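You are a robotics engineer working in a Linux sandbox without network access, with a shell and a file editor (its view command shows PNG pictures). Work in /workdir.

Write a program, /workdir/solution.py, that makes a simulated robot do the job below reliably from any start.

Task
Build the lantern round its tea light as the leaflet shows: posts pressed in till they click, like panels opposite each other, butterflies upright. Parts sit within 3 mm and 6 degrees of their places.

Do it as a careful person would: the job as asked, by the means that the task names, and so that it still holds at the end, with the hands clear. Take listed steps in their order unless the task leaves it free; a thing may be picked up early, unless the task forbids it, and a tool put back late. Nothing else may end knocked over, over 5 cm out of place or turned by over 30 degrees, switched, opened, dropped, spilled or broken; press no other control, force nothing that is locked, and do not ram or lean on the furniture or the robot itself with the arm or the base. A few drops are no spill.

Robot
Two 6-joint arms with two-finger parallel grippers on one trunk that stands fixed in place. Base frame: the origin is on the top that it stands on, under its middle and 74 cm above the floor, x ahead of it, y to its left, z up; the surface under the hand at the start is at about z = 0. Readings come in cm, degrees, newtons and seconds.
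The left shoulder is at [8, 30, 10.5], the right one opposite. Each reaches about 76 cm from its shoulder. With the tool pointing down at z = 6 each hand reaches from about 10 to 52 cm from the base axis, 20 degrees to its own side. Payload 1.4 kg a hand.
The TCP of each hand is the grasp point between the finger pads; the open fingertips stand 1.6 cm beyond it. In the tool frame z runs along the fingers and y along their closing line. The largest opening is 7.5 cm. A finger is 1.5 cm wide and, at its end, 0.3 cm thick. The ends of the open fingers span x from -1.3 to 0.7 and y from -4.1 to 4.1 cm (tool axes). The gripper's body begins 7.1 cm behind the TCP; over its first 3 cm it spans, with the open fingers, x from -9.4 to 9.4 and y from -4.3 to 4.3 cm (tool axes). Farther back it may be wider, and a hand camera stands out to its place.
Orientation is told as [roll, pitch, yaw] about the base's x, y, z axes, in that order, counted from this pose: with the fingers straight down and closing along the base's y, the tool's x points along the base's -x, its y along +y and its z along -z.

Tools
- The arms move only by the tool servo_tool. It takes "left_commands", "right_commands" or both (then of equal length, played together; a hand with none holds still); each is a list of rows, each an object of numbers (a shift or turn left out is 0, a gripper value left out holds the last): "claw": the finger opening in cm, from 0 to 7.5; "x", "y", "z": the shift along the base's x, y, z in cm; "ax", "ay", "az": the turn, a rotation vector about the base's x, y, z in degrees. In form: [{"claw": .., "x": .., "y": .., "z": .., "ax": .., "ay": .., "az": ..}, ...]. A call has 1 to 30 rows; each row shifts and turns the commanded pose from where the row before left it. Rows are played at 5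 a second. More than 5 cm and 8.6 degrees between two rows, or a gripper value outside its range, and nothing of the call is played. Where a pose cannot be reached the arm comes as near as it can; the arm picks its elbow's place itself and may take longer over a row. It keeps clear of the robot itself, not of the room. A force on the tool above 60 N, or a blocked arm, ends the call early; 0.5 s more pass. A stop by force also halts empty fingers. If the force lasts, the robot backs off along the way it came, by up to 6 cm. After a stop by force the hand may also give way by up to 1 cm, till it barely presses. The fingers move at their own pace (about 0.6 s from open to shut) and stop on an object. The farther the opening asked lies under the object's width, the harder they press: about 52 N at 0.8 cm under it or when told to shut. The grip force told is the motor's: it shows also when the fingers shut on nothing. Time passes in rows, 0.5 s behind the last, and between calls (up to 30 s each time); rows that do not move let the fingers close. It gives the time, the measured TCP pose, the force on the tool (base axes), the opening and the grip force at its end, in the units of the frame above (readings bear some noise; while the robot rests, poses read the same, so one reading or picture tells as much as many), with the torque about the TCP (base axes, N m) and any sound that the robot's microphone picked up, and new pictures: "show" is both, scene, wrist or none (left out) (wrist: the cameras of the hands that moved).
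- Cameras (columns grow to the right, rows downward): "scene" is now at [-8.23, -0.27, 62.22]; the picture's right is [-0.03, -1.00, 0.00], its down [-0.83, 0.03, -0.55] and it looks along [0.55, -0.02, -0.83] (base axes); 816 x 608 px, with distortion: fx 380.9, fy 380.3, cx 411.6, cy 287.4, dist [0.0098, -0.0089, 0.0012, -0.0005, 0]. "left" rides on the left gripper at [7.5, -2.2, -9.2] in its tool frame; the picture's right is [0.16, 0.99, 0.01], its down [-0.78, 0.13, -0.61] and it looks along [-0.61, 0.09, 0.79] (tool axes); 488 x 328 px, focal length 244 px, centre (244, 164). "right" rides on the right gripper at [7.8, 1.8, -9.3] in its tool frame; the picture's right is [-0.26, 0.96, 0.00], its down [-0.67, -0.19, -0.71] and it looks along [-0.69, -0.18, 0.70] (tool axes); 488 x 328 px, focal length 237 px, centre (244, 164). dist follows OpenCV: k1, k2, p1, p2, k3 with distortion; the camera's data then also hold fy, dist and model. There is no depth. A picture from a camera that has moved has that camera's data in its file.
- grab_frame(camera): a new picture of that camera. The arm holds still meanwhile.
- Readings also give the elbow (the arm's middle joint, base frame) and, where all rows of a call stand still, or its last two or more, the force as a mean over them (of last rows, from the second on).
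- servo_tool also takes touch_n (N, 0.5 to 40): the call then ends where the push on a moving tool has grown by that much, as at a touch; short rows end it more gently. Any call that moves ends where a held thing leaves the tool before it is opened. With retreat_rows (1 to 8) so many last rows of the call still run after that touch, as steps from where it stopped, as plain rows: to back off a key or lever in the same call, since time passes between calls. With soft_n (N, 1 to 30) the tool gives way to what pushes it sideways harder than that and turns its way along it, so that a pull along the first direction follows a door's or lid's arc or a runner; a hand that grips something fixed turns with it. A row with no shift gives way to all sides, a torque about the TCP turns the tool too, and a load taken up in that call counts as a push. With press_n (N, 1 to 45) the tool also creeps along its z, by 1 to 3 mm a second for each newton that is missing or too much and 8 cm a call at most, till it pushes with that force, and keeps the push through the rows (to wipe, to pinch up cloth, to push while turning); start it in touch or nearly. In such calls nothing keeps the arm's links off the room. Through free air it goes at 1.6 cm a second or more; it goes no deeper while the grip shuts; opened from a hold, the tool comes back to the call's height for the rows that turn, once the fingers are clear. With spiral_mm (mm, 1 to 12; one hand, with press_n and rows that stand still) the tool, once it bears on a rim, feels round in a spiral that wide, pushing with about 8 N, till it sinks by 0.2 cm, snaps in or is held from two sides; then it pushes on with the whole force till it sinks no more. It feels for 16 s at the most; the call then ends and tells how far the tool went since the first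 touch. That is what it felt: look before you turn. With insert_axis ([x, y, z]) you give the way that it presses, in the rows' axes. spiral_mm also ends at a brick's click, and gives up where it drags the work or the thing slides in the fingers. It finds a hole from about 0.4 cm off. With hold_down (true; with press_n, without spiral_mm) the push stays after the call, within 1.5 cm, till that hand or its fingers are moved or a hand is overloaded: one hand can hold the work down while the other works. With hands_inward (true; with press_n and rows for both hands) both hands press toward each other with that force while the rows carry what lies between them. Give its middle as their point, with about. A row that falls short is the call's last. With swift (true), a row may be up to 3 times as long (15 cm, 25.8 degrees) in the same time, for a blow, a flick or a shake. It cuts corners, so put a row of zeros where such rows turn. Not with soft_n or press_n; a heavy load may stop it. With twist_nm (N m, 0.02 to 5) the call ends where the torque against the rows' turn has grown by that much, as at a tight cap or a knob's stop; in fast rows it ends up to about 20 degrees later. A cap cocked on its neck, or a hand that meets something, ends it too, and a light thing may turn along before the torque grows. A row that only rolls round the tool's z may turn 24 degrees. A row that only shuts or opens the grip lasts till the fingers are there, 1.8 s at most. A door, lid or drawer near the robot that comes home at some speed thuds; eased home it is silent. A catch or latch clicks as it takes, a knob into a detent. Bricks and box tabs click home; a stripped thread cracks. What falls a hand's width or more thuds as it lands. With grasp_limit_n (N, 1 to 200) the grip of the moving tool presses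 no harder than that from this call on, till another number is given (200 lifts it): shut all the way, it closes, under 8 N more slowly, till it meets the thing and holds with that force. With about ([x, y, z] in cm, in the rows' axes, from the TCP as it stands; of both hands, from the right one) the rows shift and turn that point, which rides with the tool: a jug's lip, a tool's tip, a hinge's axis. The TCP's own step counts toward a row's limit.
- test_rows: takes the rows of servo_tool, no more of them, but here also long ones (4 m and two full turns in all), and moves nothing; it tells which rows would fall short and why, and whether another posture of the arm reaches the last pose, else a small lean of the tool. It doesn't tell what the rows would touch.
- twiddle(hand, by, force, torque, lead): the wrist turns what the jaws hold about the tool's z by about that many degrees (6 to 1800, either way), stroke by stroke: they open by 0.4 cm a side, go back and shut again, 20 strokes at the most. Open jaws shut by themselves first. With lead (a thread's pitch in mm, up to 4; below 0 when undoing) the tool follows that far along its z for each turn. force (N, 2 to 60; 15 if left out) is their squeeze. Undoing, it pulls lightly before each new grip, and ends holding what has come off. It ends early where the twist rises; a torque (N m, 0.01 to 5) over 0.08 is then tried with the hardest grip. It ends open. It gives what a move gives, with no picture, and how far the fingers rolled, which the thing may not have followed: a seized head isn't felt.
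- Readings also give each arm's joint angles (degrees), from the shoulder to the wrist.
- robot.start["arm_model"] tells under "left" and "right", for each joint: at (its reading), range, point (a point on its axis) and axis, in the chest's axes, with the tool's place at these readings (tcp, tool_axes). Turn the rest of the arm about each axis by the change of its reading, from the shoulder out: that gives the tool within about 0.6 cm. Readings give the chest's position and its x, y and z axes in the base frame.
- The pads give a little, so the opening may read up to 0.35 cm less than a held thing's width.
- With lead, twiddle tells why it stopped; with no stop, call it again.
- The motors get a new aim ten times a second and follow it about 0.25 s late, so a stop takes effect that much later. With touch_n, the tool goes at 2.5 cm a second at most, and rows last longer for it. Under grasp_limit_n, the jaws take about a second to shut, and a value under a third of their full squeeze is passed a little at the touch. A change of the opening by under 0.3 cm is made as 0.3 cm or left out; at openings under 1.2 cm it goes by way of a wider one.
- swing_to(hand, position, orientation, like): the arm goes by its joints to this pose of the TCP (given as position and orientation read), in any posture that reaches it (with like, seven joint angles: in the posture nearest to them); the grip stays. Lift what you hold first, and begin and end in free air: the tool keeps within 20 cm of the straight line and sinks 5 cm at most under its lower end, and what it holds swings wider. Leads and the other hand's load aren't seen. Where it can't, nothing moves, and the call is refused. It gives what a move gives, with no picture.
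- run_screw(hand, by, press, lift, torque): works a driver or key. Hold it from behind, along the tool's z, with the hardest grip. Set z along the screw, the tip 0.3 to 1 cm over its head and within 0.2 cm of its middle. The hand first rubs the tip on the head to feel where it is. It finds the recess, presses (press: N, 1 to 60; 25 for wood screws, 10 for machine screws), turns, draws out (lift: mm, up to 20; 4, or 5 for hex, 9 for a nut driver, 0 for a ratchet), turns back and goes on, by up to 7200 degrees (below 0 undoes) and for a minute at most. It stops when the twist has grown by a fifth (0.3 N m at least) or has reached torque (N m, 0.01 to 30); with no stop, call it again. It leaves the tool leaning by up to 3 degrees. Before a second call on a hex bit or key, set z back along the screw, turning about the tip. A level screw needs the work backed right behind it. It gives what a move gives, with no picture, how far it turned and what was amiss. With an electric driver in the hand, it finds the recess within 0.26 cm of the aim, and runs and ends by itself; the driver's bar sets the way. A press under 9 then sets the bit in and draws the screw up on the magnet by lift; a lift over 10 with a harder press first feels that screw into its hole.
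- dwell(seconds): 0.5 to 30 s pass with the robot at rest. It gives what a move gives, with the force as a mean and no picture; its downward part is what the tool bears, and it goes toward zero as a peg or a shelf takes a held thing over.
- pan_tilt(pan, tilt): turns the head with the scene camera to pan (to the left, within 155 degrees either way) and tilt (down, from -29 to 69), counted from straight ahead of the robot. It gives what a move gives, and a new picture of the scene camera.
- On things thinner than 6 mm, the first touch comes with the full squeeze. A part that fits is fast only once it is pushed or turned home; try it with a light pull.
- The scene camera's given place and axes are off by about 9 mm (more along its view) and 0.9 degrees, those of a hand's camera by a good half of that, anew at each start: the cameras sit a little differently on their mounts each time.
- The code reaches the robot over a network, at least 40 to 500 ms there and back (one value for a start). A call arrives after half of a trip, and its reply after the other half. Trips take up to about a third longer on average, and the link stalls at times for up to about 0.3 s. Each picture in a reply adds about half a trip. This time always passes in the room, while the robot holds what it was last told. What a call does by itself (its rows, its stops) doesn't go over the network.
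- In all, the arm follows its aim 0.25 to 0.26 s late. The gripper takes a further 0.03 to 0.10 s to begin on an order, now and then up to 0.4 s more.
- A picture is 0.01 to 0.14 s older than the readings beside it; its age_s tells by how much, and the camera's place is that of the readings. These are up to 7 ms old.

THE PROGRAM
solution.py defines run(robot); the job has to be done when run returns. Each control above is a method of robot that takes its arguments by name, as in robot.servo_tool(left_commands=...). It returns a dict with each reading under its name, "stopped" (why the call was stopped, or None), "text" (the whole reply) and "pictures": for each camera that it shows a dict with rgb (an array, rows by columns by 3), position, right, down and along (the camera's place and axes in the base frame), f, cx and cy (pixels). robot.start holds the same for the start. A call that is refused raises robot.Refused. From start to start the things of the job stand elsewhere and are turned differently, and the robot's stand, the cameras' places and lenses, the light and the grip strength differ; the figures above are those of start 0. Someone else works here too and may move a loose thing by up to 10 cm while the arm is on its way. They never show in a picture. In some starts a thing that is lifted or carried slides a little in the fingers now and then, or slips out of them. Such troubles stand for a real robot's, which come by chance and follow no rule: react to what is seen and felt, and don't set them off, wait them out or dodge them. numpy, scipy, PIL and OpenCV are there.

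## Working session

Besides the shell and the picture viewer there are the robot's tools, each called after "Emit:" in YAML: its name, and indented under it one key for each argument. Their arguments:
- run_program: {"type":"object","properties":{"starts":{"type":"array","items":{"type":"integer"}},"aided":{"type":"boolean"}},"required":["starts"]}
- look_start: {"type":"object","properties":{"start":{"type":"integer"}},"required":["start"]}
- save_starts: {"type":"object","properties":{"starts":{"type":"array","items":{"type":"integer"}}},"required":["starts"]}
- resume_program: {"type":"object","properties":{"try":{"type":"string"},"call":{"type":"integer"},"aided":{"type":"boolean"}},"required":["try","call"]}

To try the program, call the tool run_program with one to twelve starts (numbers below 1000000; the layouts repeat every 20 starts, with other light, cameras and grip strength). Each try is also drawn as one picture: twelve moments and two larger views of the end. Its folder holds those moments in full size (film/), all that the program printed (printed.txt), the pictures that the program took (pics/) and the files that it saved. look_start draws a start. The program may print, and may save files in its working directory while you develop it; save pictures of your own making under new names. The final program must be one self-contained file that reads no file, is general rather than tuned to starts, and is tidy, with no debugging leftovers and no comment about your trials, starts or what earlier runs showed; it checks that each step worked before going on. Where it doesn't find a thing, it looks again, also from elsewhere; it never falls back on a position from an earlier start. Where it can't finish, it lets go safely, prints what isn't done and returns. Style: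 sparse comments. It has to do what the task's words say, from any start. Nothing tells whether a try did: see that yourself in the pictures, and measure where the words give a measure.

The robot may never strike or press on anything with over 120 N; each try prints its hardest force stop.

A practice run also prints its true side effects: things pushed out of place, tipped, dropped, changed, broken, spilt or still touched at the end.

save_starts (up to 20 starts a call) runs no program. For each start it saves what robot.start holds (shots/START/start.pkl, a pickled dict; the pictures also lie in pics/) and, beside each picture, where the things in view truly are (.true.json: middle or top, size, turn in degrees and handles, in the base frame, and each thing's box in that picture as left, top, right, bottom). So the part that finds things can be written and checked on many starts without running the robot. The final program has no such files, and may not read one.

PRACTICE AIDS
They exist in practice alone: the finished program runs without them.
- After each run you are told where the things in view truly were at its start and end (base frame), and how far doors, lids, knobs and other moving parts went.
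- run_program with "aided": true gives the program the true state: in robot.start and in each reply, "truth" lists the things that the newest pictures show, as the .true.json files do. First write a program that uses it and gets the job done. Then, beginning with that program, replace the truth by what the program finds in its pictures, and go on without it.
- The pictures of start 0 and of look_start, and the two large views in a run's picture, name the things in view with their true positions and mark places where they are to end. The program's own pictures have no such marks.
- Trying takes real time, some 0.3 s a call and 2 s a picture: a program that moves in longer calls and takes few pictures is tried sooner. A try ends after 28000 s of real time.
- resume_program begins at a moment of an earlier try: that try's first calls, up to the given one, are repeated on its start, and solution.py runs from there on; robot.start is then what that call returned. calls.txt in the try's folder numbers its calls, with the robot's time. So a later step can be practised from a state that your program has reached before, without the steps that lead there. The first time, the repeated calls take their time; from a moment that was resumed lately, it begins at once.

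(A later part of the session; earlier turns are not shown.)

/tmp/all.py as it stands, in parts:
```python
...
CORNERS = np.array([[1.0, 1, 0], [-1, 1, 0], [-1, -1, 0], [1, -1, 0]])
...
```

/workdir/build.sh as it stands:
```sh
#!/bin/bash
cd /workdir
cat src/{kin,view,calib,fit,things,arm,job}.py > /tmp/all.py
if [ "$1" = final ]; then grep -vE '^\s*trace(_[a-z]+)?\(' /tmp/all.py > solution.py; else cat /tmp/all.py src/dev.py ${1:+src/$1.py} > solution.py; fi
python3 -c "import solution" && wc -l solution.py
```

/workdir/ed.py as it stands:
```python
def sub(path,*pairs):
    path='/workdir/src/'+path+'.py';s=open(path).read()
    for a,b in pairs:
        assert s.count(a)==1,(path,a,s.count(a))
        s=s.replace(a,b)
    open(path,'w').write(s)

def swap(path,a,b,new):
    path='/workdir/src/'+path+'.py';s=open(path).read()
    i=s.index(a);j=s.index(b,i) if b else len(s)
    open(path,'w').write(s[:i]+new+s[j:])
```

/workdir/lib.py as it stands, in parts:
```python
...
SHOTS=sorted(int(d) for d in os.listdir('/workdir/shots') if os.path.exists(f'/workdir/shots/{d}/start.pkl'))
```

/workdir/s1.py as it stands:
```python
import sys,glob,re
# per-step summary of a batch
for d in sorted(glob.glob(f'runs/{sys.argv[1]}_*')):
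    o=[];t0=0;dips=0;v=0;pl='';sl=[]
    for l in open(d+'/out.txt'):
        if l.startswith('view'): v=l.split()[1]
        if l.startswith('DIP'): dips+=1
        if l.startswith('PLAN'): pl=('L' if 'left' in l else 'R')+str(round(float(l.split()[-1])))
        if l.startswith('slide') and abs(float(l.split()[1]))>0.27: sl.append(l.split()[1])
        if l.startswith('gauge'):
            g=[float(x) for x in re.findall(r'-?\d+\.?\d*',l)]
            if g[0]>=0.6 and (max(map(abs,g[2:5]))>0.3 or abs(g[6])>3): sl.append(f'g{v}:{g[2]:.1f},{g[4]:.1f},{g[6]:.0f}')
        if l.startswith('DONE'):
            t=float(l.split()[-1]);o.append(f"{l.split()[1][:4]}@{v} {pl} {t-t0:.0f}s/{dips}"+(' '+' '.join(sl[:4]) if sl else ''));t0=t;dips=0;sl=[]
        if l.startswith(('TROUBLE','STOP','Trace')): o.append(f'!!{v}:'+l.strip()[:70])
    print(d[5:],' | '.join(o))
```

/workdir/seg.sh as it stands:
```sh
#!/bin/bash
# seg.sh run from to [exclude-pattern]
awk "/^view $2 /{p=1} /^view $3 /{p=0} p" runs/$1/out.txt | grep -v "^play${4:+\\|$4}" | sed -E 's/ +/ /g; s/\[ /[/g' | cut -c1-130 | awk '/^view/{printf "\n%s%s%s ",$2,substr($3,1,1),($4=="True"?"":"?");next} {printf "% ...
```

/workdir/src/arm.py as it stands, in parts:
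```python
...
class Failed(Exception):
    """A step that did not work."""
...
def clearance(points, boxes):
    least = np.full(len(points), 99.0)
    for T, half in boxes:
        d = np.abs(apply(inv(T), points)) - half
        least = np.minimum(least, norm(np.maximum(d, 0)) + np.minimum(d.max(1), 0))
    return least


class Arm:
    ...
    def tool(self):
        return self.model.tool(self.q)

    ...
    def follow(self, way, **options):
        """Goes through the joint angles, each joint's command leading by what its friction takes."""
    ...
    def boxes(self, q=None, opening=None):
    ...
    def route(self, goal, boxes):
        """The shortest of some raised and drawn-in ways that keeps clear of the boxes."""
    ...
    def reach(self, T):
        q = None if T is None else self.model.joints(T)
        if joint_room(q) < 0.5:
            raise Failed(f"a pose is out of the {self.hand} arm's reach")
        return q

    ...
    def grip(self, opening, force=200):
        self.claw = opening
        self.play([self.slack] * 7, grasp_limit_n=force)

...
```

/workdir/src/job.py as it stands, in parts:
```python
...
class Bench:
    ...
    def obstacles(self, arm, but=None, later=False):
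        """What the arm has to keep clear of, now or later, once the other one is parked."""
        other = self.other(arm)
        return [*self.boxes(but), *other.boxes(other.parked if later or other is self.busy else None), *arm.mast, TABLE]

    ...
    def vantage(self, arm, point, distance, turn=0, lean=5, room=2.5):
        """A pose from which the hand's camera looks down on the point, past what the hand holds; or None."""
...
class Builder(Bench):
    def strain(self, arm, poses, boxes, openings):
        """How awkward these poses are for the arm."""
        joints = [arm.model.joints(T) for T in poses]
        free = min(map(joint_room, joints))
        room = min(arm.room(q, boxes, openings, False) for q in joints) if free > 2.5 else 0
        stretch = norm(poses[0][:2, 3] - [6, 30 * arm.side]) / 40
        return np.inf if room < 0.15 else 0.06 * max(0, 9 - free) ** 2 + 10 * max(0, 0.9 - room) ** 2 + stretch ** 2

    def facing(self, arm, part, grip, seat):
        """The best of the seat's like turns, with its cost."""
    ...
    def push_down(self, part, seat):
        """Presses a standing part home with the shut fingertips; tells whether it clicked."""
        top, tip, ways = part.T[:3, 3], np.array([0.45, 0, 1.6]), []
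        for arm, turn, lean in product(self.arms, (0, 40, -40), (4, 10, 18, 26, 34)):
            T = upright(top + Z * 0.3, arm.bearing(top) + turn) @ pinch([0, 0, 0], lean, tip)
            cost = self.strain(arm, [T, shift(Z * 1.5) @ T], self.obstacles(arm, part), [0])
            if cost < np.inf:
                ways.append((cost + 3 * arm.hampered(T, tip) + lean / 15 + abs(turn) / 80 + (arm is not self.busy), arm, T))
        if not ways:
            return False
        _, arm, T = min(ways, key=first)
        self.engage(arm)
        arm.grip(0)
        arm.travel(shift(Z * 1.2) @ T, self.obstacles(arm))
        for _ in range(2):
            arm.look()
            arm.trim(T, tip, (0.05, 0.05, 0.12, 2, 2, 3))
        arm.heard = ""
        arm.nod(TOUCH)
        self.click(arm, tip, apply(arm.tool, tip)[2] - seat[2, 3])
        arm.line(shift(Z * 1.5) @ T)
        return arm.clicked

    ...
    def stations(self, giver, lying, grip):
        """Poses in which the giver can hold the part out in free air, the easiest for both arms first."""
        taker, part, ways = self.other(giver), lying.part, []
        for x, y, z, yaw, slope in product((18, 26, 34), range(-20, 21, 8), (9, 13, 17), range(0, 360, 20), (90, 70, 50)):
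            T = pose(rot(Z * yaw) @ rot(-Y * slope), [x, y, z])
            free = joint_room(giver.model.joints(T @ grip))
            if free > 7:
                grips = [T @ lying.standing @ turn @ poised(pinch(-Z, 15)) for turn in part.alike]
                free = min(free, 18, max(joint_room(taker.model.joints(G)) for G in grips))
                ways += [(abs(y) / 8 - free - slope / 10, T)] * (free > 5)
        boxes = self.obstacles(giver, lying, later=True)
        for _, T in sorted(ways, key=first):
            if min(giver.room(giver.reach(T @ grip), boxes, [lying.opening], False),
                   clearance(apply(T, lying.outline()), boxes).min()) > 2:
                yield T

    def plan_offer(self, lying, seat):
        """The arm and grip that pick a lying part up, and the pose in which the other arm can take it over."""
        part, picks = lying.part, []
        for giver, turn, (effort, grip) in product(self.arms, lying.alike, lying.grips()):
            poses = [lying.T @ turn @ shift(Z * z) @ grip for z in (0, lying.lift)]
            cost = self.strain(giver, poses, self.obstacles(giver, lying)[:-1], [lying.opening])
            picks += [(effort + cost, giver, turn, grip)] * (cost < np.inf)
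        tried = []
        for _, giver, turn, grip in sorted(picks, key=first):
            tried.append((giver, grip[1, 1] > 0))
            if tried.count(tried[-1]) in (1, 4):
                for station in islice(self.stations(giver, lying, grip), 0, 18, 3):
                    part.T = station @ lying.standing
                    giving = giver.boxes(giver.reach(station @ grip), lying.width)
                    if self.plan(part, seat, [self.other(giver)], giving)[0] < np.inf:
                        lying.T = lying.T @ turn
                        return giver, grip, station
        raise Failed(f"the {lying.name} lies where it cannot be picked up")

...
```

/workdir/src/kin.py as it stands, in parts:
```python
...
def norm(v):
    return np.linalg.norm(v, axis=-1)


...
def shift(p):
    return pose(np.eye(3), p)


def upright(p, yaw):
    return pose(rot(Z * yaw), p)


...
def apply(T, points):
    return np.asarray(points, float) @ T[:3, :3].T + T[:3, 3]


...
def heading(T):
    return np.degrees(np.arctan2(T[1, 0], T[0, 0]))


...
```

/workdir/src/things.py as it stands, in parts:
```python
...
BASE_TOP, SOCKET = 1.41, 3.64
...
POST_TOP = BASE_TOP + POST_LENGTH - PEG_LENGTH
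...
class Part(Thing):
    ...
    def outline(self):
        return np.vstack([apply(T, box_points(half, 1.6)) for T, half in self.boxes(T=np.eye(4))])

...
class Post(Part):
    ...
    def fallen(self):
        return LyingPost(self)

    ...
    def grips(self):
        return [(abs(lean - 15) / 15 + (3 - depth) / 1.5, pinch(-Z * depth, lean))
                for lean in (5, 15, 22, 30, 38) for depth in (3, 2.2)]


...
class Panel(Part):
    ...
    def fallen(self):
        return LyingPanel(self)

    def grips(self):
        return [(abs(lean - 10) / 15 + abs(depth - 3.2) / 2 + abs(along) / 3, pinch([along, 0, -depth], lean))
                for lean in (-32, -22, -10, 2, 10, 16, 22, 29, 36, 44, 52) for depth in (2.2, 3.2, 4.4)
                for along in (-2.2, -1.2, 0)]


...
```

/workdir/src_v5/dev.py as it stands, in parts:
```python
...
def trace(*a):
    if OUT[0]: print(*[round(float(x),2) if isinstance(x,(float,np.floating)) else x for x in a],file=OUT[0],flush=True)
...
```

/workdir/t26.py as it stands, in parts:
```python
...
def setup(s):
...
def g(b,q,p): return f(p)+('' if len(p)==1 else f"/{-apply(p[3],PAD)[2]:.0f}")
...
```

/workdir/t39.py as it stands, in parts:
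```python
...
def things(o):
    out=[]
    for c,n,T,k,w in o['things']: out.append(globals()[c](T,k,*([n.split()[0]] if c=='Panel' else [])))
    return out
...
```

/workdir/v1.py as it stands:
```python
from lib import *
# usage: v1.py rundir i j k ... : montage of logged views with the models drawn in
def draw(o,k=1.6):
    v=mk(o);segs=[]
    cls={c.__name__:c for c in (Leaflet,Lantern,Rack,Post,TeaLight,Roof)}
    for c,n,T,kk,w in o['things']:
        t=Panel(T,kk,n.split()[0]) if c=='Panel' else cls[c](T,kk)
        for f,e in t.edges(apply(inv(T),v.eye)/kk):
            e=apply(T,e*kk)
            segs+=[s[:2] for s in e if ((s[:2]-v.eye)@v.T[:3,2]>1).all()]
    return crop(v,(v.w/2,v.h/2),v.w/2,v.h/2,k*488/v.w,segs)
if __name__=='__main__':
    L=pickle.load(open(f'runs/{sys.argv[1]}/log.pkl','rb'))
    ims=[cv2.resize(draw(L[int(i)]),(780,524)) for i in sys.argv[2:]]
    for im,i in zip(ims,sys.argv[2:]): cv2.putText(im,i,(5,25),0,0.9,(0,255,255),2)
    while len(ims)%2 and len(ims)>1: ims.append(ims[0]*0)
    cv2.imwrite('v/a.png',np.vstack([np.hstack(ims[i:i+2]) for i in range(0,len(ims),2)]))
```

```bash
cd /workdir && grep -h "PLAN .* panel" runs/020_*/out.txt | sed -E 's/ +/ /g; s/\[ ?//; s/ ?\]//' | awk '{print int(-$8+0.5+0.45-0.2), $9}' | sort | uniq -c | tr '\n' ';'
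cat > t41.py <<'EOF'
from t26 import *
def one(a):
    s,n=a;rng=np.random.default_rng(s*100+n);b,k=setup(s);parts=b.rack.parts;kind=n%2
    b.things.remove(b.tea_light);b.tea_light.T=b.lantern.T@shift(Z*2.91*k);b.lantern.parts.append(b.tea_light)
    seats=sorted([shift((c*SOCKET+Z*POST_TOP)*k) for c in CORNERS],key=lambda T:-norm((b.lantern.T@T)[:2,3]-[0,20]))
    posts=[p for p in parts if p.name=='post'];rng.shuffle(posts);m=4 if kind else rng.integers(4)
    for p,T in list(zip(posts,seats))[:m]: parts.remove(p);p.T=b.lantern.T@T;b.lantern.parts.append(p)
    if kind: part=parts[rng.integers(4)];seat=upright([0,0,0],90*rng.integers(4))@shift(np.array([0,SOCKET,9.66])*k)
    else: part,seat=posts[m],seats[m]
    parts.remove(part);L=part.fallen()
    for _ in range(999):
        u=rng.random();c=(part.T*u+b.lantern.T*(1-u))[:2,3]+rng.normal(0,6,2);L.T=upright([*c,L.height*k],rng.uniform(0,360))
        if clearance(apply(L.T,L.outline()),b.boxes()+b.arms[0].mast).min()>0.5: break
    b.things.append(L);b.busy=b.arms[0];t=time.time();o=f"{s} {part.name[:4]} {c.round()} {heading(L.T):.0f}: "
    try: g,grip,st=b.plan_offer(L,seat);o+=f"{g.hand[0]}{int(grip[1,1])} {np.degrees(np.arcsin(grip[0,2])):.0f} {st[:3,3]} {np.degrees(np.arcsin(st[2,0])):.0f}"
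    except Failed:
        o+='FAIL '+' '.join(f"{a.hand[0]}:pick{int(min(b.strain(a,[L.T@tu@g],b.obstacles(a,L)[:-1],[L.opening]) for tu in L.alike for e,g in L.grips())<99)},put{int(any(b.facing(a,part,g,seat)[0]<99 for e,g in part.grips()))}" for a in b.arms)
    return o+f" {time.time()-t:.0f}s"
if __name__=='__main__':
    R=Pool(2).map(one,[(s,n) for s in SHOTS if s<20 for n in range(int(sys.argv[1]))],1)
    print('\n'.join(r for r in R if 'FAIL' in r or len(sys.argv)>2));print(sum('FAIL' in r for r in R),len(R))
EOF
time python3 t41.py 2 v
```

```text
      2 2 10.0;     15 2 16.0;      5 2 22.0;      3 3 16.0;     15 3 22.0;      1 3 29.0;      4 4 22.0;multiprocessing.pool.RemoteTraceback: 
"""
Traceback (most recent call last):
  File "/workdir/t41.py", line 15, in one
    try: g,grip,st=b.plan_offer(L,seat);o+=f"{g.hand[0]}{int(grip[1,1])} {np.degrees(np.arcsin(grip[0,2])):.0f} {st[:3,3]} {np.degrees(np.arcsin(st[2,0])):.0f}"
                   ~~~~~~~~~~~~^^^^^^^^
  File "<string>", line 1876, in plan_offer
TypeError: can't multiply sequence by non-int of type 'numpy.bool'
"""

The above exception was the direct cause of the following exception:

Traceback (most recent call last):
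  File "/workdir/t41.py", line 20, in <module>
    R=Pool(2).map(one,[(s,n) for s in SHOTS if s<20 for n in range(int(sys.argv[1]))],1)
TypeError: can't multiply sequence by non-int of type 'numpy.bool'

real	0m3.665s
user	0m6.625s
sys	0m0.356s
```

```bash
cd /workdir && python3 - <<'EOF'
from ed import *
sub('job',('''            picks += [(effort + cost, giver, turn, grip)] * (cost < np.inf)
''','''            if cost < np.inf:
                picks.append((effort + cost, giver, turn, grip))
'''),('''                ways += [(abs(y) / 8 - free - slope / 10, T)] * (free > 5)
''','''                if free > 5:
                    ways.append((abs(y) / 8 - free - slope / 10, T))
'''))
EOF
time python3 t41.py 2 v
```

```text
0 post [11. -4.] -97: r-1 0 [18. -4. 13.] 70 1s
0 teal [17.  7.] 94: FAIL l:pick1,put1 r:pick0,put1 7s
1 post [14. -1.] -82: l1 -20 [18. -4. 17.] 70 1s
1 purp [ 20. -28.] 38: r-1 0 [34. -4. 13.] 70 2s
2 post [18.  7.] -33: l1 0 [18. -4. 13.] 70 1s
2 teal [16.  7.] -163: l1 0 [18. -4. 17.] 50 2s
3 post [28.  6.] 150: l-1 0 [34. -4. 17.] 70 1s
3 purp [10. 14.] -126: l1 -10 [18.  4. 13.] 70 2s
4 post [16. 15.] -47: l1 -10 [18. -4. 13.] 70 1s
4 purp [18. 24.] 7: l1 0 [18.  4. 17.] 70 1s
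5 post [ 18. -22.] 155: r-1 10 [26.  4.  9.] 50 1s
5 teal [17. -1.] -74: l1 10 [18. -4. 13.] 50 1s
6 post [14.  4.] 103: l-1 0 [18.  4. 17.] 50 1s
6 teal [15.  3.] -55: l1 10 [18. -4. 17.] 50 2s
7 post [ 39. -12.] -107: r-1 10 [18. -4. 13.] 50 1s
7 teal [ 41. -20.] 19: r1 0 [18.  4. 13.] 70 1s
8 post [ 7. -9.] -7: r-1 -30 [18. -4.  9.] 90 1s
8 purp [29. -6.] -14: FAIL l:pick0,put1 r:pick0,put1 1s
9 post [22.  6.] -19: r-1 20 [18. -4. 13.] 50 1s
9 purp [37. -7.] -17: FAIL l:pick0,put1 r:pick1,put1 4s
10 post [41.  9.] 69: l1 -10 [18. -4.  9.] 70 1s
10 teal [37. -8.] 140: r1 0 [18. -4. 13.] 70 2s
11 post [18. -5.] -161: l1 0 [ 26. -12.  17.] 70 1s
11 teal [18.  0.] -41: l1 0 [18.  4. 13.] 70 2s
12 post [16. -0.] 162: r1 0 [18. -4. 13.] 70 1s
12 teal [17. 25.] 68: l-1 20 [26.  4. 17.] 50 2s
13 post [17. -6.] -168: r-1 0 [18. -4. 13.] 70 1s
13 teal [19.  7.] 95: l-1 -20 [18.  4. 13.] 70 2s
14 post [17. -3.] -45: r-1 0 [34.  4. 17.] 70 1s
14 purp [ 32. -15.] -127: r1 30 [26. -4. 17.] 50 2s
15 post [22. -9.] 2: r-1 20 [18. -4. 17.] 50 1s
15 purp [ 18. -12.] 101: r-1 10 [18. -4. 17.] 50 2s
16 post [19. -7.] -121: r-1 0 [ 18. -12.  13.] 70 1s
16 teal [23.  3.] 90: l-1 -20 [ 34. -12.  17.] 70 1s
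17 post [16.  4.] -131: l1 0 [18. -4. 13.] 70 1s
17 purp [46. 22.] -81: l1 0 [ 34. -12.  13.] 70 2s
19 post [ 27. -12.] 138: r-1 10 [18. -4. 17.] 50 1s
19 teal [14. 14.] 109: r1 0 [18.  4. 13.] 70 1s
3 38
real	0m31.331s
user	1m0.978s
sys	0m0.439s
```

```bash
cd /workdir && cat > src/drop2.py <<'EOF'


_insp=Builder.inspect;SEEN={};RNG=[]
WHICH={'tea light':1,'post':2,'teal panel':1,'purple panel':1,'roof':1}
def _inspect(self,arm,part):
    if not RNG: RNG.append(np.random.default_rng(int(abs(self.robot.start['left_position'][0])*1000)))
    L=SEEN.setdefault(part.name,[])
    if part not in L:
        L.append(part)
        if len(L)==WHICH.get(part.name):
            way=arm.route(arm.reach(self.vantage(arm,apply(self.lantern.T,Z*2.9),part.afar)),self.obstacles(arm))
            n=int(RNG[0].integers(1,len(way)+1));arm.follow(way[:n])
            arm.claw=part.width+1.2;arm.follow((way+way[::-1])[n:n+4]);arm.grip(0)
            trace('DROPPED',part.name,(arm.tool@self.hold@part.foot)[:3,3]);raise Failed('test drop')
    return _insp(self,arm,part)
Builder.inspect=_inspect
EOF
sed -i "s/('TROUBLE','STOP','Trace')/('TROUBLE','STOP','Trace','OFFER')/" s1.py; ./build.sh drop2
```

```text
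2128 solution.py
```

Emit:
run_program:
  starts: [0,3,7,11]
  aided: true

```text
start 0: the program ran to its end; ended at 1072 s after 581 calls; force stops 0; side effects: ln panel is still touched; picture: runs/021_start0/film.png
truly, at the start (base frame, cm): square lantern base middle [24.5, -2.5, 0.9], turned -96.0 degrees; teal butterfly panel middle [23.9, 19.4, 5.1], turned -92.0 degrees; purple flower panel middle [27.9, 19.3, 5.1], turned -92.0 degrees; teal butterfly panel middle [32.1, 19.2, 5.1], turned -92.0 degrees; purple flower panel middle [36.1, 19.0, 5.1], turned -92.0 degrees; white wax tea light middle [24.7, -16.5, 1.8], turned 24.0 degrees; lantern roof middle [31.1, -28.0, 3.7], turned -120.0 degrees; grooved post middle [23.6, 12.6, 5.1], turned 153.0 degrees; grooved post middle [27.6, 12.4, 5.1], turned 121.0 degrees; grooved post middle [31.6, 12.3, 5.1], turned -52.0 degrees; grooved post middle [35.7, 12.2, 5.1], turned -61.0 degrees; roof board middle [28.1, -21.5, 0.5], turned -102.0 degrees; panel rack middle [29.8, 16.9, 1.1], turned -92.0 degrees; lantern leaflet middle [57.0, -8.5, 13.1], turned -94.0 degrees; pink napkin middle [27.9, -54.4, 1.5], its own corners [[23.9, -57.2, 0.0], [19.1, -50.8, 0.0], [25.0, -43.2, 0.0], [38.3, -63.8, 0.0]], 32% lying open
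truly, at the end (base frame, cm): square lantern base middle [24.6, -2.6, 0.9], turned -95.0 degrees; teal butterfly panel middle [23.9, 19.4, 5.1], turned -92.0 degrees; purple flower panel middle [27.9, 19.3, 5.1], turned -92.0 degrees; teal butterfly panel middle [26.0, -5.9, 18.7], turned -81.0 degrees; purple flower panel middle [36.2, 19.0, 5.1], turned -92.0 degrees; white wax tea light middle [24.7, -2.5, 2.1], turned -20.0 degrees; lantern roof middle [31.1, -28.0, 3.7], turned -120.0 degrees; grooved post middle [27.9, -6.5, 5.2], turned 175.0 degrees; grooved post middle [28.6, 0.7, 5.2], turned 175.0 degrees; grooved post middle [21.3, 1.3, 5.2], turned -94.0 degrees; grooved post middle [20.7, -5.9, 5.2], turned 175.0 degrees; roof board middle [28.1, -21.5, 0.5], turned -102.0 degrees; panel rack middle [29.8, 16.9, 1.1], turned -92.0 degrees; lantern leaflet middle [57.0, -8.5, 13.1], turned -94.0 degrees
Stopped: the teal panel is not to be seen in the fingers. Not built in: teal panel, teal panel, purple panel, purple panel, roof.
The hands are not cleared away: a pose is out of the right arm's reach.

start 3: the program ran to its end; ended at 2436 s after 1405 calls; force stops 0; side effects: none; picture: runs/021_start3/film.png
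truly, at the start (base frame, cm): square lantern base middle [22.8, -1.1, 0.4], turned 16.0 degrees; teal butterfly panel middle [18.6, 18.3, 4.6], turned -78.0 degrees; purple flower panel middle [22.6, 19.1, 4.6], turned -78.0 degrees; teal butterfly panel middle [26.5, 19.9, 4.6], turned -78.0 degrees; purple flower panel middle [30.5, 20.7, 4.6], turned -78.0 degrees; white wax tea light middle [38.5, -26.0, 1.2], turned 57.0 degrees; lantern roof middle [35.7, -16.4, 3.1], turned 5.0 degrees; grooved post middle [19.8, 11.4, 4.6], turned -148.0 degrees; grooved post middle [23.7, 12.3, 4.6], turned -155.0 degrees; grooved post middle [27.7, 13.1, 4.6], turned 179.0 degrees; grooved post middle [31.7, 13.9, 4.6], turned 11.0 degrees; roof board middle [31.8, -22.4, -0.1], turned -80.0 degrees; panel rack middle [24.8, 17.2, 0.5], turned -78.0 degrees; pink napkin middle [44.2, -53.1, 1.0], its own corners [[41.1, -56.9, -0.5], [34.7, -52.1, -0.5], [38.2, -43.2, -0.5], [56.8, -59.1, -0.5]], 32% lying open; lantern leaflet middle [56.1, -4.5, 12.3], turned -82.0 degrees
truly, at the end (base frame, cm): square lantern base middle [22.8, -1.2, 0.4], turned 16.0 degrees; teal butterfly panel middle [23.8, -4.8, 5.0], turned -164.0 degrees; purple flower panel middle [26.3, -0.1, 5.0], turned 106.0 degrees; teal butterfly panel middle [21.8, 2.3, 5.0], turned -164.0 degrees; purple flower panel middle [19.3, -2.2, 5.0], turned -74.0 degrees; lantern roof middle [22.8, -1.3, 11.5], turned 16.0 degrees; grooved post middle [27.3, -3.7, 4.7], turned -73.0 degrees; grooved post middle [18.2, 1.3, 4.7], turned -164.0 degrees; grooved post middle [25.3, 3.3, 4.7], turned 105.0 degrees; grooved post middle [20.3, -5.7, 4.7], turned -74.0 degrees; pink napkin middle [44.2,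 -53.1, 1.0], its own corners [[41.1, -56.9, -0.5], [34.7, -52.1, -0.5], [38.2, -43.2, -0.5], [56.8, -59.1, -0.5]], 32% lying open; roof board middle [31.8, -22.4, -0.1], turned -80.0 degrees; panel rack middle [24.8, 17.2, 0.5], turned -78.0 degrees
The lantern is built.

start 7: the program ran to its end; ended at 123 s after 68 calls; force stops 0; side effects: ln light was dropped, not set down; picture: runs/021_start7/film.png
truly, at the start (base frame, cm): square lantern base middle [30.5, -13.5, 0.6], turned 11.0 degrees; teal butterfly panel middle [29.1, 10.3, 4.7], turned -114.0 degrees; purple flower panel middle [32.7, 8.7, 4.7], turned -114.0 degrees; teal butterfly panel middle [36.2, 7.1, 4.7], turned -114.0 degrees; purple flower panel middle [39.8, 5.5, 4.7], turned -114.0 degrees; white wax tea light middle [23.4, -27.6, 1.4], turned -126.0 degrees; lantern roof middle [34.0, -30.5, 3.3], turned -141.0 degrees; grooved post middle [26.2, 4.2, 4.7], turned 130.0 degrees; grooved post middle [29.8, 2.6, 4.7], turned -154.0 degrees; grooved post middle [33.3, 1.1, 4.7], turned -83.0 degrees; grooved post middle [36.9, -0.5, 4.7], turned 36.0 degrees; roof board middle [29.0, -29.6, 0.2], turned -99.0 degrees; lantern leaflet middle [58.2, -15.1, 12.1], turned -92.0 degrees; panel rack middle [33.4, 6.0, 0.8], turned -114.0 degrees; pink napkin middle [26.6, -64.2, 1.2], its own corners [[22.4, -66.7, -0.3], [18.0, -60.0, -0.3], [24.4, -52.8, -0.3], [36.3, -74.3, -0.3]], 32% lying open
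truly, at the end (base frame, cm): square lantern base middle [30.5, -13.5, 0.6], turned 11.0 degrees; teal butterfly panel middle [29.1, 10.3, 4.7], turned -114.0 degrees; purple flower panel middle [32.7, 8.7, 4.7], turned -114.0 degrees; teal butterfly panel middle [36.2, 7.1, 4.7], turned -114.0 degrees; purple flower panel middle [39.8, 5.5, 4.7], turned -114.0 degrees; white wax tea light middle [30.2, -21.3, 0.4], turned -111.0 degrees; lantern roof middle [34.0, -30.5, 3.3], turned -141.0 degrees; grooved post middle [26.2, 4.2, 4.7], turned 130.0 degrees; grooved post middle [29.8, 2.6, 4.7], turned -154.0 degrees; grooved post middle [33.3, 1.1, 4.7], turned -83.0 degrees; grooved post middle [36.9, -0.5, 4.7], turned 36.0 degrees; roof board middle [29.0, -29.6, 0.2], turned -99.0 degrees; pink napkin middle [26.6, -64.2, 1.2], its own corners [[22.4, -66.7, -0.3], [18.0, -60.0, -0.3], [24.4, -52.8, -0.3], [36.3, -74.3, -0.3]], 32% lying open; panel rack middle [33.4, 6.0, 0.8], turned -114.0 degrees; lantern leaflet middle [58.2, -15.1, 12.1], turned -92.0 degrees
Stopped: no arm can bring the tea light to its place. Not built in: tea light, post, post, post, post, teal panel, teal panel, purple panel, purple panel, roof.

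start 11: the program ran to its end; ended at 315 s after 157 calls; force stops 0; side effects: none; picture: runs/021_start11/film.png
truly, at the start (base frame, cm): square lantern base middle [29.4, -3.9, 0.9], turned -25.0 degrees; teal butterfly panel middle [12.6, 14.7, 5.2], turned -80.0 degrees; purple flower panel middle [16.6, 15.4, 5.2], turned -80.0 degrees; teal butterfly panel middle [20.7, 16.1, 5.2], turned -80.0 degrees; purple flower panel middle [24.5, 16.8, 5.2], turned -80.0 degrees; white wax tea light middle [22.4, -32.1, 1.7], turned 43.0 degrees; lantern roof middle [32.9, -26.4, 3.7], turned -142.0 degrees; grooved post middle [13.6, 7.7, 5.2], turned -31.0 degrees; grooved post middle [17.6, 8.4, 5.2], turned 176.0 degrees; grooved post middle [21.7, 9.1, 5.2], turned 139.0 degrees; grooved post middle [25.7, 9.8, 5.2], turned -84.0 degrees; roof board middle [27.2, -25.2, 0.5], turned -67.0 degrees; pink napkin middle [35.1, -54.6, 1.5], its own corners [[32.0, -58.3, 0.0], [25.7, -53.4, 0.0], [29.4, -44.5, 0.0], [47.6, -61.0, 0.0]], 32% lying open; panel rack middle [18.8, 13.4, 1.1], turned -80.0 degrees; lantern leaflet middle [48.6, 0.1, 12.8], turned -69.0 degrees
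truly, at the end (base frame, cm): square lantern base middle [29.4, -3.9, 0.9], turned -25.0 degrees; teal butterfly panel middle [12.6, 14.7, 5.2], turned -80.0 degrees; purple flower panel middle [16.6, 15.4, 5.2], turned -80.0 degrees; teal butterfly panel middle [20.7, 16.1, 5.2], turned -80.0 degrees; purple flower panel middle [24.5, 16.8, 5.2], turned -80.0 degrees; white wax tea light middle [32.0, -20.4, 2.5], turned 82.0 degrees; lantern roof middle [32.9, -26.4, 3.7], turned -142.0 degrees; grooved post middle [13.6, 7.7, 5.2], turned -31.0 degrees; grooved post middle [17.6, 8.4, 5.2], turned 176.0 degrees; grooved post middle [21.7, 9.1, 5.2], turned 139.0 degrees; grooved post middle [25.7, 9.8, 5.2], turned -84.0 degrees; pink napkin middle [35.1, -54.6, 1.5], its own corners [[32.0, -58.3, 0.0], [25.7, -53.4, 0.0], [29.4, -44.5, 0.0], [47.6, -61.0, 0.0]], 32% lying open; roof board middle [27.2, -25.2, 0.5], turned -67.0 degrees; panel rack middle [18.8, 13.4, 1.1], turned -80.0 degrees
Stopped: the tea light is no longer where it was. Not built in: tea light, post, post, post, post, teal panel, teal panel, purple panel, purple panel, roof.
```

```bash
cd /workdir && python3 s1.py 021 | sed -E 's/ +/ /g; s/TROUBLE //g' | cut -c1-1700
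```

```text
021_start0 !!11:test drop | !!15:the tea light is not in its place | tea@36 R3 204s/5 g19:-0.2,0.4,-2 | post@47 R15 57s/1 | !!54:test drop | !!62:OFFER left [ 0. 0. -1. -2.9 0. 0.6] 1.0 [18. -4. 13.] [-0.17 -0 | post@75 R15 212s/1 | post@89 L15 164s/2 | post@97 L15 51s/1 | !!100:test drop | !!104:the teal panel is not in its place | !!112:OFFER left [ 0. 0. -1. -2.9 0. 1.7] 1.0 [18. -4. 17.] [-0.32 -0 | !!124:the teal panel is not to be seen in the fingers | !!128:the teal panel is not to be seen in the fingers | !!134:the teal panel is not to be seen in the fingers | !!138:the teal panel is not to be seen in the fingers | !!142:the teal panel is not to be seen in the fingers | !!146:the teal panel is not to be seen in the fingers | !!150:the teal panel is not to be seen in the fingers
021_start11 !!11:test drop | !!15:the tea light is no longer where it was | !!24:the tea light is no longer where it was | !!33:the tea light is no longer where it was | !!43:the tea light is no longer where it was | !!52:the tea light is no longer where it was | !!64:the tea light is no longer where it was | !!68:the tea light is no longer where it was | !!72:the tea light is no longer where it was
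021_start3 !!11:test drop | tea@26 L3 162s/1 g21:0.0,0.1,-4 | post@36 L15 81s/1 | !!39:test drop | !!47:OFFER left [-0.17 0. -0.98 -2.62 0. 0.58] 1.0 [18. -4. 13.] [ 0 | post@117 R15 1001s/13 -0.28 g111:0.3,-0.0,6 | post@127 L15 82s/2 | post@141 L15 183s/2 | !!144:test drop | !!148:the teal panel is not in its place | !!156:OFFER left [ 0. 0. -1. -2.9 0. 1.7] 1.0 [34. -4. 13.] [-0.06 -0 | teal@166 R16 212s/1 | teal@175 R22 95s/1 | !!178:test drop | !!186:OFFER left [ 0. 0. -1. -2.9 0. 1.7] -1.0 [18. 12. 13.] [-0.06 - | purp@197 R16 227s/1 | purp@214 L16 279s/2 | !!218:test drop | roof@232 R10 104s/1
021_start7 !!13:test drop | !!17:the tea light is not in its place | !!19:the tea light is no longer where it was | !!20:no arm can bring the tea light to its place | !!21:no arm can bring the tea light to its place | !!22:no arm can bring the tea light to its place | !!23:no arm can bring the tea light to its place | !!24:no arm can bring the tea light to its place | !!25:no arm can bring the tea light to its place
```

```bash
cd /workdir && python3 - <<'EOF'
s=open('v1.py').read()
s=s.replace("t=Panel(T,kk,n.split()[0]) if c=='Panel' else cls[c](T,kk)","t=Panel(T,kk,n.split()[-2]) if 'Panel' in c else cls[c.replace('Lying','')](T,kk)\n        if 'Lying' in c: t=t.fallen()")
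s=s.replace("(780,524)","(640,430)")
open('v1.py','w').write(s)
EOF
cat a8.py; ./seg.sh 021_start0 109 124; python3 v1.py 021_start0 115 116 117 119
```

```text
from lib import *
# usage: a8.py run i j name : held part, estimate against truth
L=pickle.load(open(f'runs/{sys.argv[1]}/log.pkl','rb'));name=sys.argv[4] if len(sys.argv)>4 else 'post';h={'post':4.8,'panel':4.125,'roof':2.68,'light':0.75}[name];b=None
for i in range(int(sys.argv[3])):
    o=L[i]
    if 'q' not in o: continue
    b=([t for t in o['truth'] if t['name'].endswith('base')]+[b])[0]
    if i<int(sys.argv[2]): continue
    v=mk(o);T=v.tool@L[min(i+1,len(L)-1)]['hold'];lan=[t for t in o['things'] if t[0]=='Lantern'][0]
    ps=sorted([t for t in o['truth'] if name in t['name']],key=lambda t:norm(np.array(t['centre'])-b['centre']+lan[2][:3,3]-apply(T,-Z*h)))
    if not ps: continue
    p=ps[0];true=np.array(p['centre'])-np.r_[b['centre'][:2],b['foot_top_z'][0]]
    print(i,o['q'].round(1),'err',apply(T,-Z*h*lan[3])-lan[2][:3,3]-true,'tilt %.1f'%np.degrees(np.arccos(T[2,2])),p['tilt'],'foot %.1f'%(p['foot_top_z'][0]-b['foot_top_z'][0]))

109s candidates fallen teal panel [(0.81, 34.0, 10.0), (0.46, -3.0, 26.0), (0.44, 31.0, 10.0), (0.43, 37.0, 12.0)]; 
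110l spot fallen teal panel 0.67 0.81 198 [0.29 -0.03 -0.44 3.1 13.52 -175.64]; 
111l spot fallen teal panel 0.73 0.92 219 [-0.03 0.03 0.19 0.52 1.37 0.42]; stereo 0.86 1.0 [0.01 -0.04 -0.1 -0.41 -0.48 -0.01]; 
112l spot fallen teal panel 0.75 0.79 192 [0.02 0.01 -0.09 -0.31 -0.88 -0.44]; stereo 0.84 1.0 [-0.02 -0.02 0.07 0.35 0.88 0.5 ]; OFFER left [0. 0. -1. -2.9 0. 1.7] 1.0 [18. -4. 17.] [-0.32 -0.56 0.77]; 
113l spot fallen teal panel 0.67 0.92 243 [0. -0. -0.02 -0.09 0. -0.44]; stereo 0.86 1.0 [-0.01 0. 0.01 -0.04 -0.05 0.08]; 
114l at [0.01 0. -0.02 0.11 -0.16 -0.18]; 
115r spot teal panel 0.46 0.71 68 [-0.1 0.02 -0.01 1.17 0.22 1.36]; PLAN teal panel 8.16 right [-0.04 0. -1.64] -22.0; 
116r spot teal panel 0.21 0.64 67 [0.01 0.03 0. 0.04 -0.12 -0.5 ]; stereo 0.69 1.0 [0.09 0.18 -0.2 0.06 -0.02 0.2 ]; 
117r at [0.01 -0.03 0.07 0.51 -0.06 0.32]; 
118r track True 0.96 194 [-0.01 -0.09 -0. -0.05]; gauge 0.47 45 [-0.04 0. -0. -0.05 0.08 0.03]; 
119r track True 0.92 192 [-0.01 -0.01 -0. -0. ]; gauge 0.61 61 [-0.15 0.07 0.66 -0.3 -0.11 -0.53]; 
120r track True 0.99 226 [0.04 0.08 0. 0.05]; gauge 0.5 48 [0.18 -0.03 -0.11 0.18 0.14 -0.08]; HOVER False [1. -1.1 16.1 -6.4 -10.03 -9.18]; 
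121r track True 0.98 208 [0.01 -0.02 -0. -0.01]; gauge 0.45 45 [-0. -0.03 -0.25 0.11 -0.04 0.27]; 
122r track True 0.98 208 [-0. 0. -0. 0.]; gauge 0.45 45 [-0. -0.03 -0.24 0.11 -0.04 0.2 ]; 
123r track True 0.96 203 [-0. 0. 0. 0.03]; gauge 0.45 45 [0. -0.03 -0.21 0.08 -0.03 0.27]; 
```

View /workdir/v/a.png

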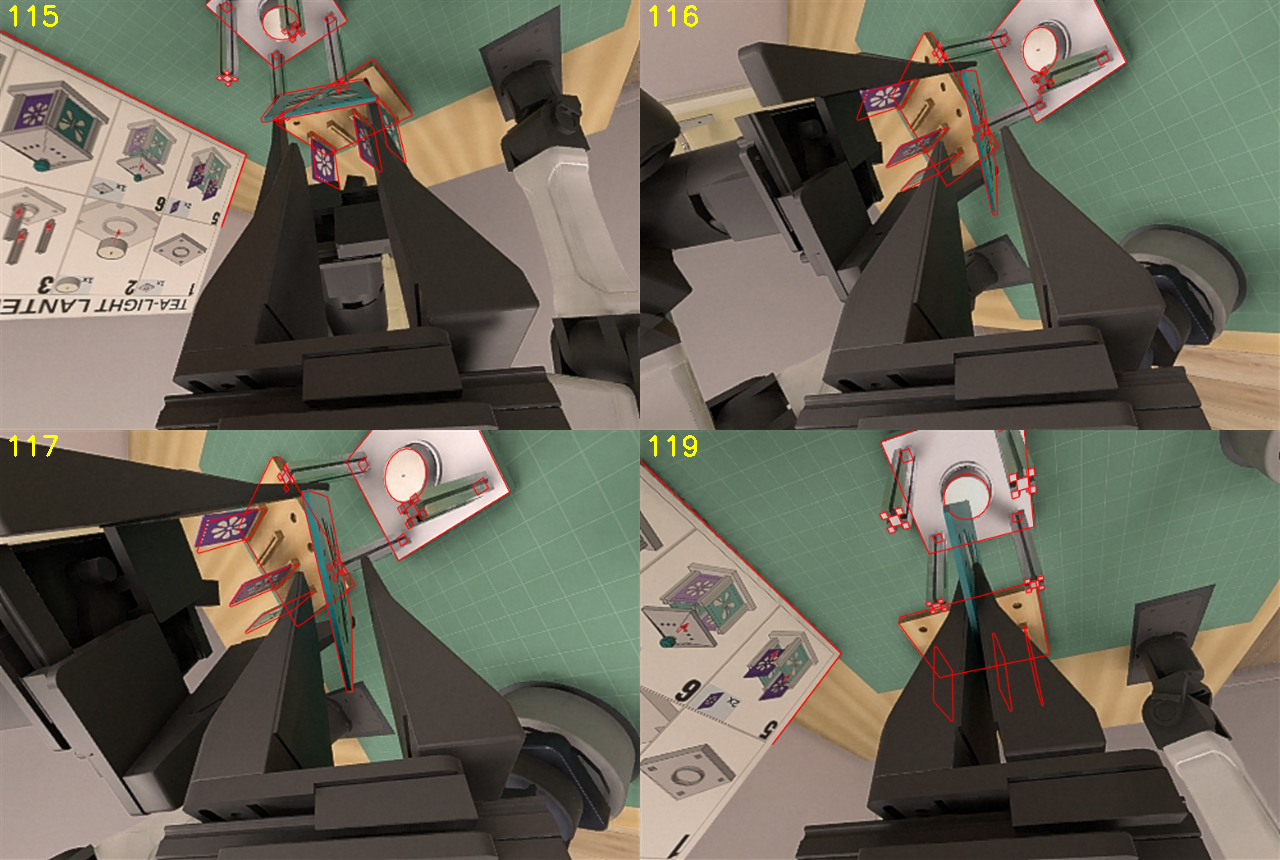

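```bash
cd /workdir && ./seg.sh 021_start3 48 66; python3 a8.py 021_start3 53 60 post; ./seg.sh 021_start11 12 16; ./seg.sh 021_start7 14 21;  ./seg.sh 021_start0 16 24; python3 - <<'EOF'
from v1 import *
ims=[]
for r,i in (('3',51),('3',55),('11',15),('7',19)):
    L=pickle.load(open(f'runs/021_start{r}/log.pkl','rb'));ims.append(cv2.resize(draw(L[i]),(640,430)));print([(t['centre'],t['tilt']) for t in L[i]['truth'] if 'light' in t['name']])
cv2.imwrite('v/a.png',np.vstack([np.hstack(ims[:2]),np.hstack(ims[2:])]))
EOF
```

```text
48l spot fallen post 0.65 0.93 113 [-0.25 -0.02 0.66 0.47 3.06 0.97]; stereo 0.93 1.01 [0.06 0.01 -0.13 -0.53 -0.34 -0.19]; 
49l at [-0.04 -0.05 0.01 0.58 0.58 -0.37]; 
50r spot post 0.8 0.9 37 [0.2 0.17 0.03 -0.56 -0.6 -0.22]; PLAN post 0.96 right [-0.37 0. -2.58] 15.0; 
51r flanks 0.44 31; spot post 0.87 0.94 48 [-0.32 0.2 0.02 -1.4 0.1 -1.93]; stereo 0.65 1.01 [-0.04 0.08 -0.04 -0.49 -0.41 -0.56]; 
52r at [0.02 0.24 0.07 0.55 -0.24 -0.11]; 
53r track True 0.98 167 [0.03 -0.05 0. -0.48]; slide -0.28; gauge 0.59 17 [-0.02 -0.03 -0. -0.5 0.33 0.07]; 
54r track True 0.84 166 [-0.01 0.02 -0. 0.04]; slide -0.04; 
55r track True 0.98 131 [0. 0. 0. 0.06]; slide -0.04; HOVER True [-0.1 0.03 2.46 1.9 4.82 -4.43]; 
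56r track True 0.97 125 [0.01 0. 0. -0.04]; slide -0.04; DIP post 0 [-1.04 0.96 -1.2 9.08 11.25 -3.96] [1. -0.4 3.1]; 
57r track True 0.97 130 [-0.01 0. -0. 0.01]; slide -0.04; 
58r track True 0.98 133 [0. -0. 0. 0.02]; slide -0.04; 
59r track True 0.98 133 [0. 0. -0. 0.01]; slide -0.04; 
60r track True 0.98 133 [-0. -0. 0. -0.]; slide -0.04; 
61r track True 0.97 132 [0. -0. -0. 0.01]; slide -0.04; HOVER True [1.4 -0.79 2.08 11.41 8.31 0.86]; 
62r track True 0.98 128 [-0. -0. -0. -0.01]; slide -0.04; DIP post 1 [0.6 0.07 -1.23 19.78 15.84 1.01] [-0.8 0.3 2. ]; 
63r track True 0.98 133 [-0. 0. 0. 0.01]; slide -0.04; 
64r track True 0.98 133 [0.01 0. -0. -0. ]; slide -0.04; 
65r track True 0.98 133 [0. -0. 0. -0.01]; slide -0.04; HOVER True [1.56 -1.09 1.09 1.79 -0.41 -2.44]; 
53 [60.2 -1.7 88.4 78.3 89.8 -0.8] err [ 0.19  0.54 -0.18] tilt 0.6 3 foot 12.9
54 [ 58.6  -1.1 110.   61.   78.9 -45. ] err [-0.18  0.64 -0.15] tilt 0.2 3 foot 3.1
55 [ 58.7  -0.2 112.3  58.   79.3 -44.3] err [-0.2   0.67 -0.11] tilt 0.5 3 foot 1.8
56 [ 58.7   0.8 112.   58.2  79.4 -44.3] err [-0.12  0.62 -0.18] tilt 1.4 4 foot 1.4
57 [ 58.4   1.3 110.8  59.1  78.7 -45.4] err [-0.13  0.59 -0.15] tilt 1.4 4 foot 1.7
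58 [ 58.4   1.4 110.7  59.1  78.8 -45. ] err [-0.11  0.68 -0.15] tilt 1.4 4 foot 1.7
59 [ 58.4   1.3 110.7  59.1  78.9 -45.1] err [-0.19  0.69 -0.15] tilt 1.4 4 foot 1.7

12s candidates tea light [(0.69, 32.0, -22.0), (0.57, 28.0, -27.0), (0.57, 24.0, -7.0), (0.51, 9.0, -35.0)]; 
13r spot tea light 0.73 0.35 15 [-0.19 0.08 -0.18 0. -0. 0. ]; 
14r spot tea light 0.71 0.6 26 [-0.38 -0.01 0.47 -0. -0. -0. ]; PLAN tea light 3.53 right [-0.08 0. 0.58] 3.0; 
15r spot tea light 0.66 0.52 33 [-0.07 0.18 0.01 -0. -0. -0. ]; TROUBLE the tea light is no longer where it was; 

14r track True 0.99 207 [0. -0. 0. -0.03]; SEATED tea light None 0.8 57 [-0.56 -0.16 0.52 0. -0. 0.2 ]; 
15r track True 0.99 205 [0.01 -0. -0. -0.01]; SEATED tea light 40 0.59 63 [-0.35 -0.32 0.21 0. -0. 0.02]; 
16r track True 0.99 205 [-0. 0. 0. 0.04]; SEATED tea light -40 0.53 44 [-0.18 -0.11 0. 0. -0. -0.11]; 
17r track True 0.99 204 [-0. -0. 0. 0.01]; SEATED tea light 0 0.6 50 [-0.37 -0.05 0.23 0. -0. 0.12]; TROUBLE the tea light is not in its place; 
18r spot tea light 0.42 0.81 35 [-0.25 -0.18 -0.28 -0. 0. -0. ]; PLAN tea light 7.87 right [-0.08 0. 0.62] 3.0; 
19r spot tea light -0.04 0.24 16 [-0.12 -0.04 0.17 0. -0. 0. ]; TROUBLE the tea light is no longer where it was; 
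20r spot tea light 0.41 0.74 32 [0.02 0. -0.12 -0. 0. 0. ]; TROUBLE no arm can bring the tea light to its place; 

16r spot tea light 0.58 0.94 59 [-0.31 -1.82 0.12 0. 0. -0. ]; PLAN tea light 4.21 right [-0.08 0. 0.6 ] 3.0; 
17r spot tea light 0.47 0.78 69 [-0.04 -0.02 0.17 0. 0. -0. ]; stereo 0.74 1.0 [0.1 0.1 -0.22 0. 0. -0. ]; 
18r at [0.01 -0.04 0.06 0.03 -0.11 -0.15]; 
19r track True 0.98 128 [0.01 0. 0. 0.02]; gauge 0.86 66 [-0.19 0.01 0.4 0.07 -1.64 0. ]; 
20r track True 0.97 132 [0. -0. 0. 0.04]; gauge 0.91 72 [-0.01 0. 0.05 0.05 -0.61 -0. ]; 
21r track True 0.98 154 [0. -0. 0. -0.]; gauge 0.86 69 [-0.02 0. 0.02 -0.08 0.99 0. ]; 
22r track True 0.95 148 [-0. 0. -0. 0.02]; gauge 0.86 69 [0. -0. -0.01 -0.04 -0.08 0. ]; HOVER True [0.25 0.14 2.25 -4.35 5.42 0.05]; 
23r track True 0.98 154 [0. -0. 0. -0.03]; gauge 0.88 70 [-0. 0. 0.01 0.14 -0.19 -0. ]; DIP tea light 0 [-0.07 -0.28 0.14 -10.11 8.43 0.26] [2. -0.2 2.6]; 
[([22.9, -1.1, 1.6], 0)]
[([22.9, -1.1, 1.6], 0)]
[([32.0, -20.4, 2.5], 31)]
[([30.2, -21.3, 0.4], 0)]
```

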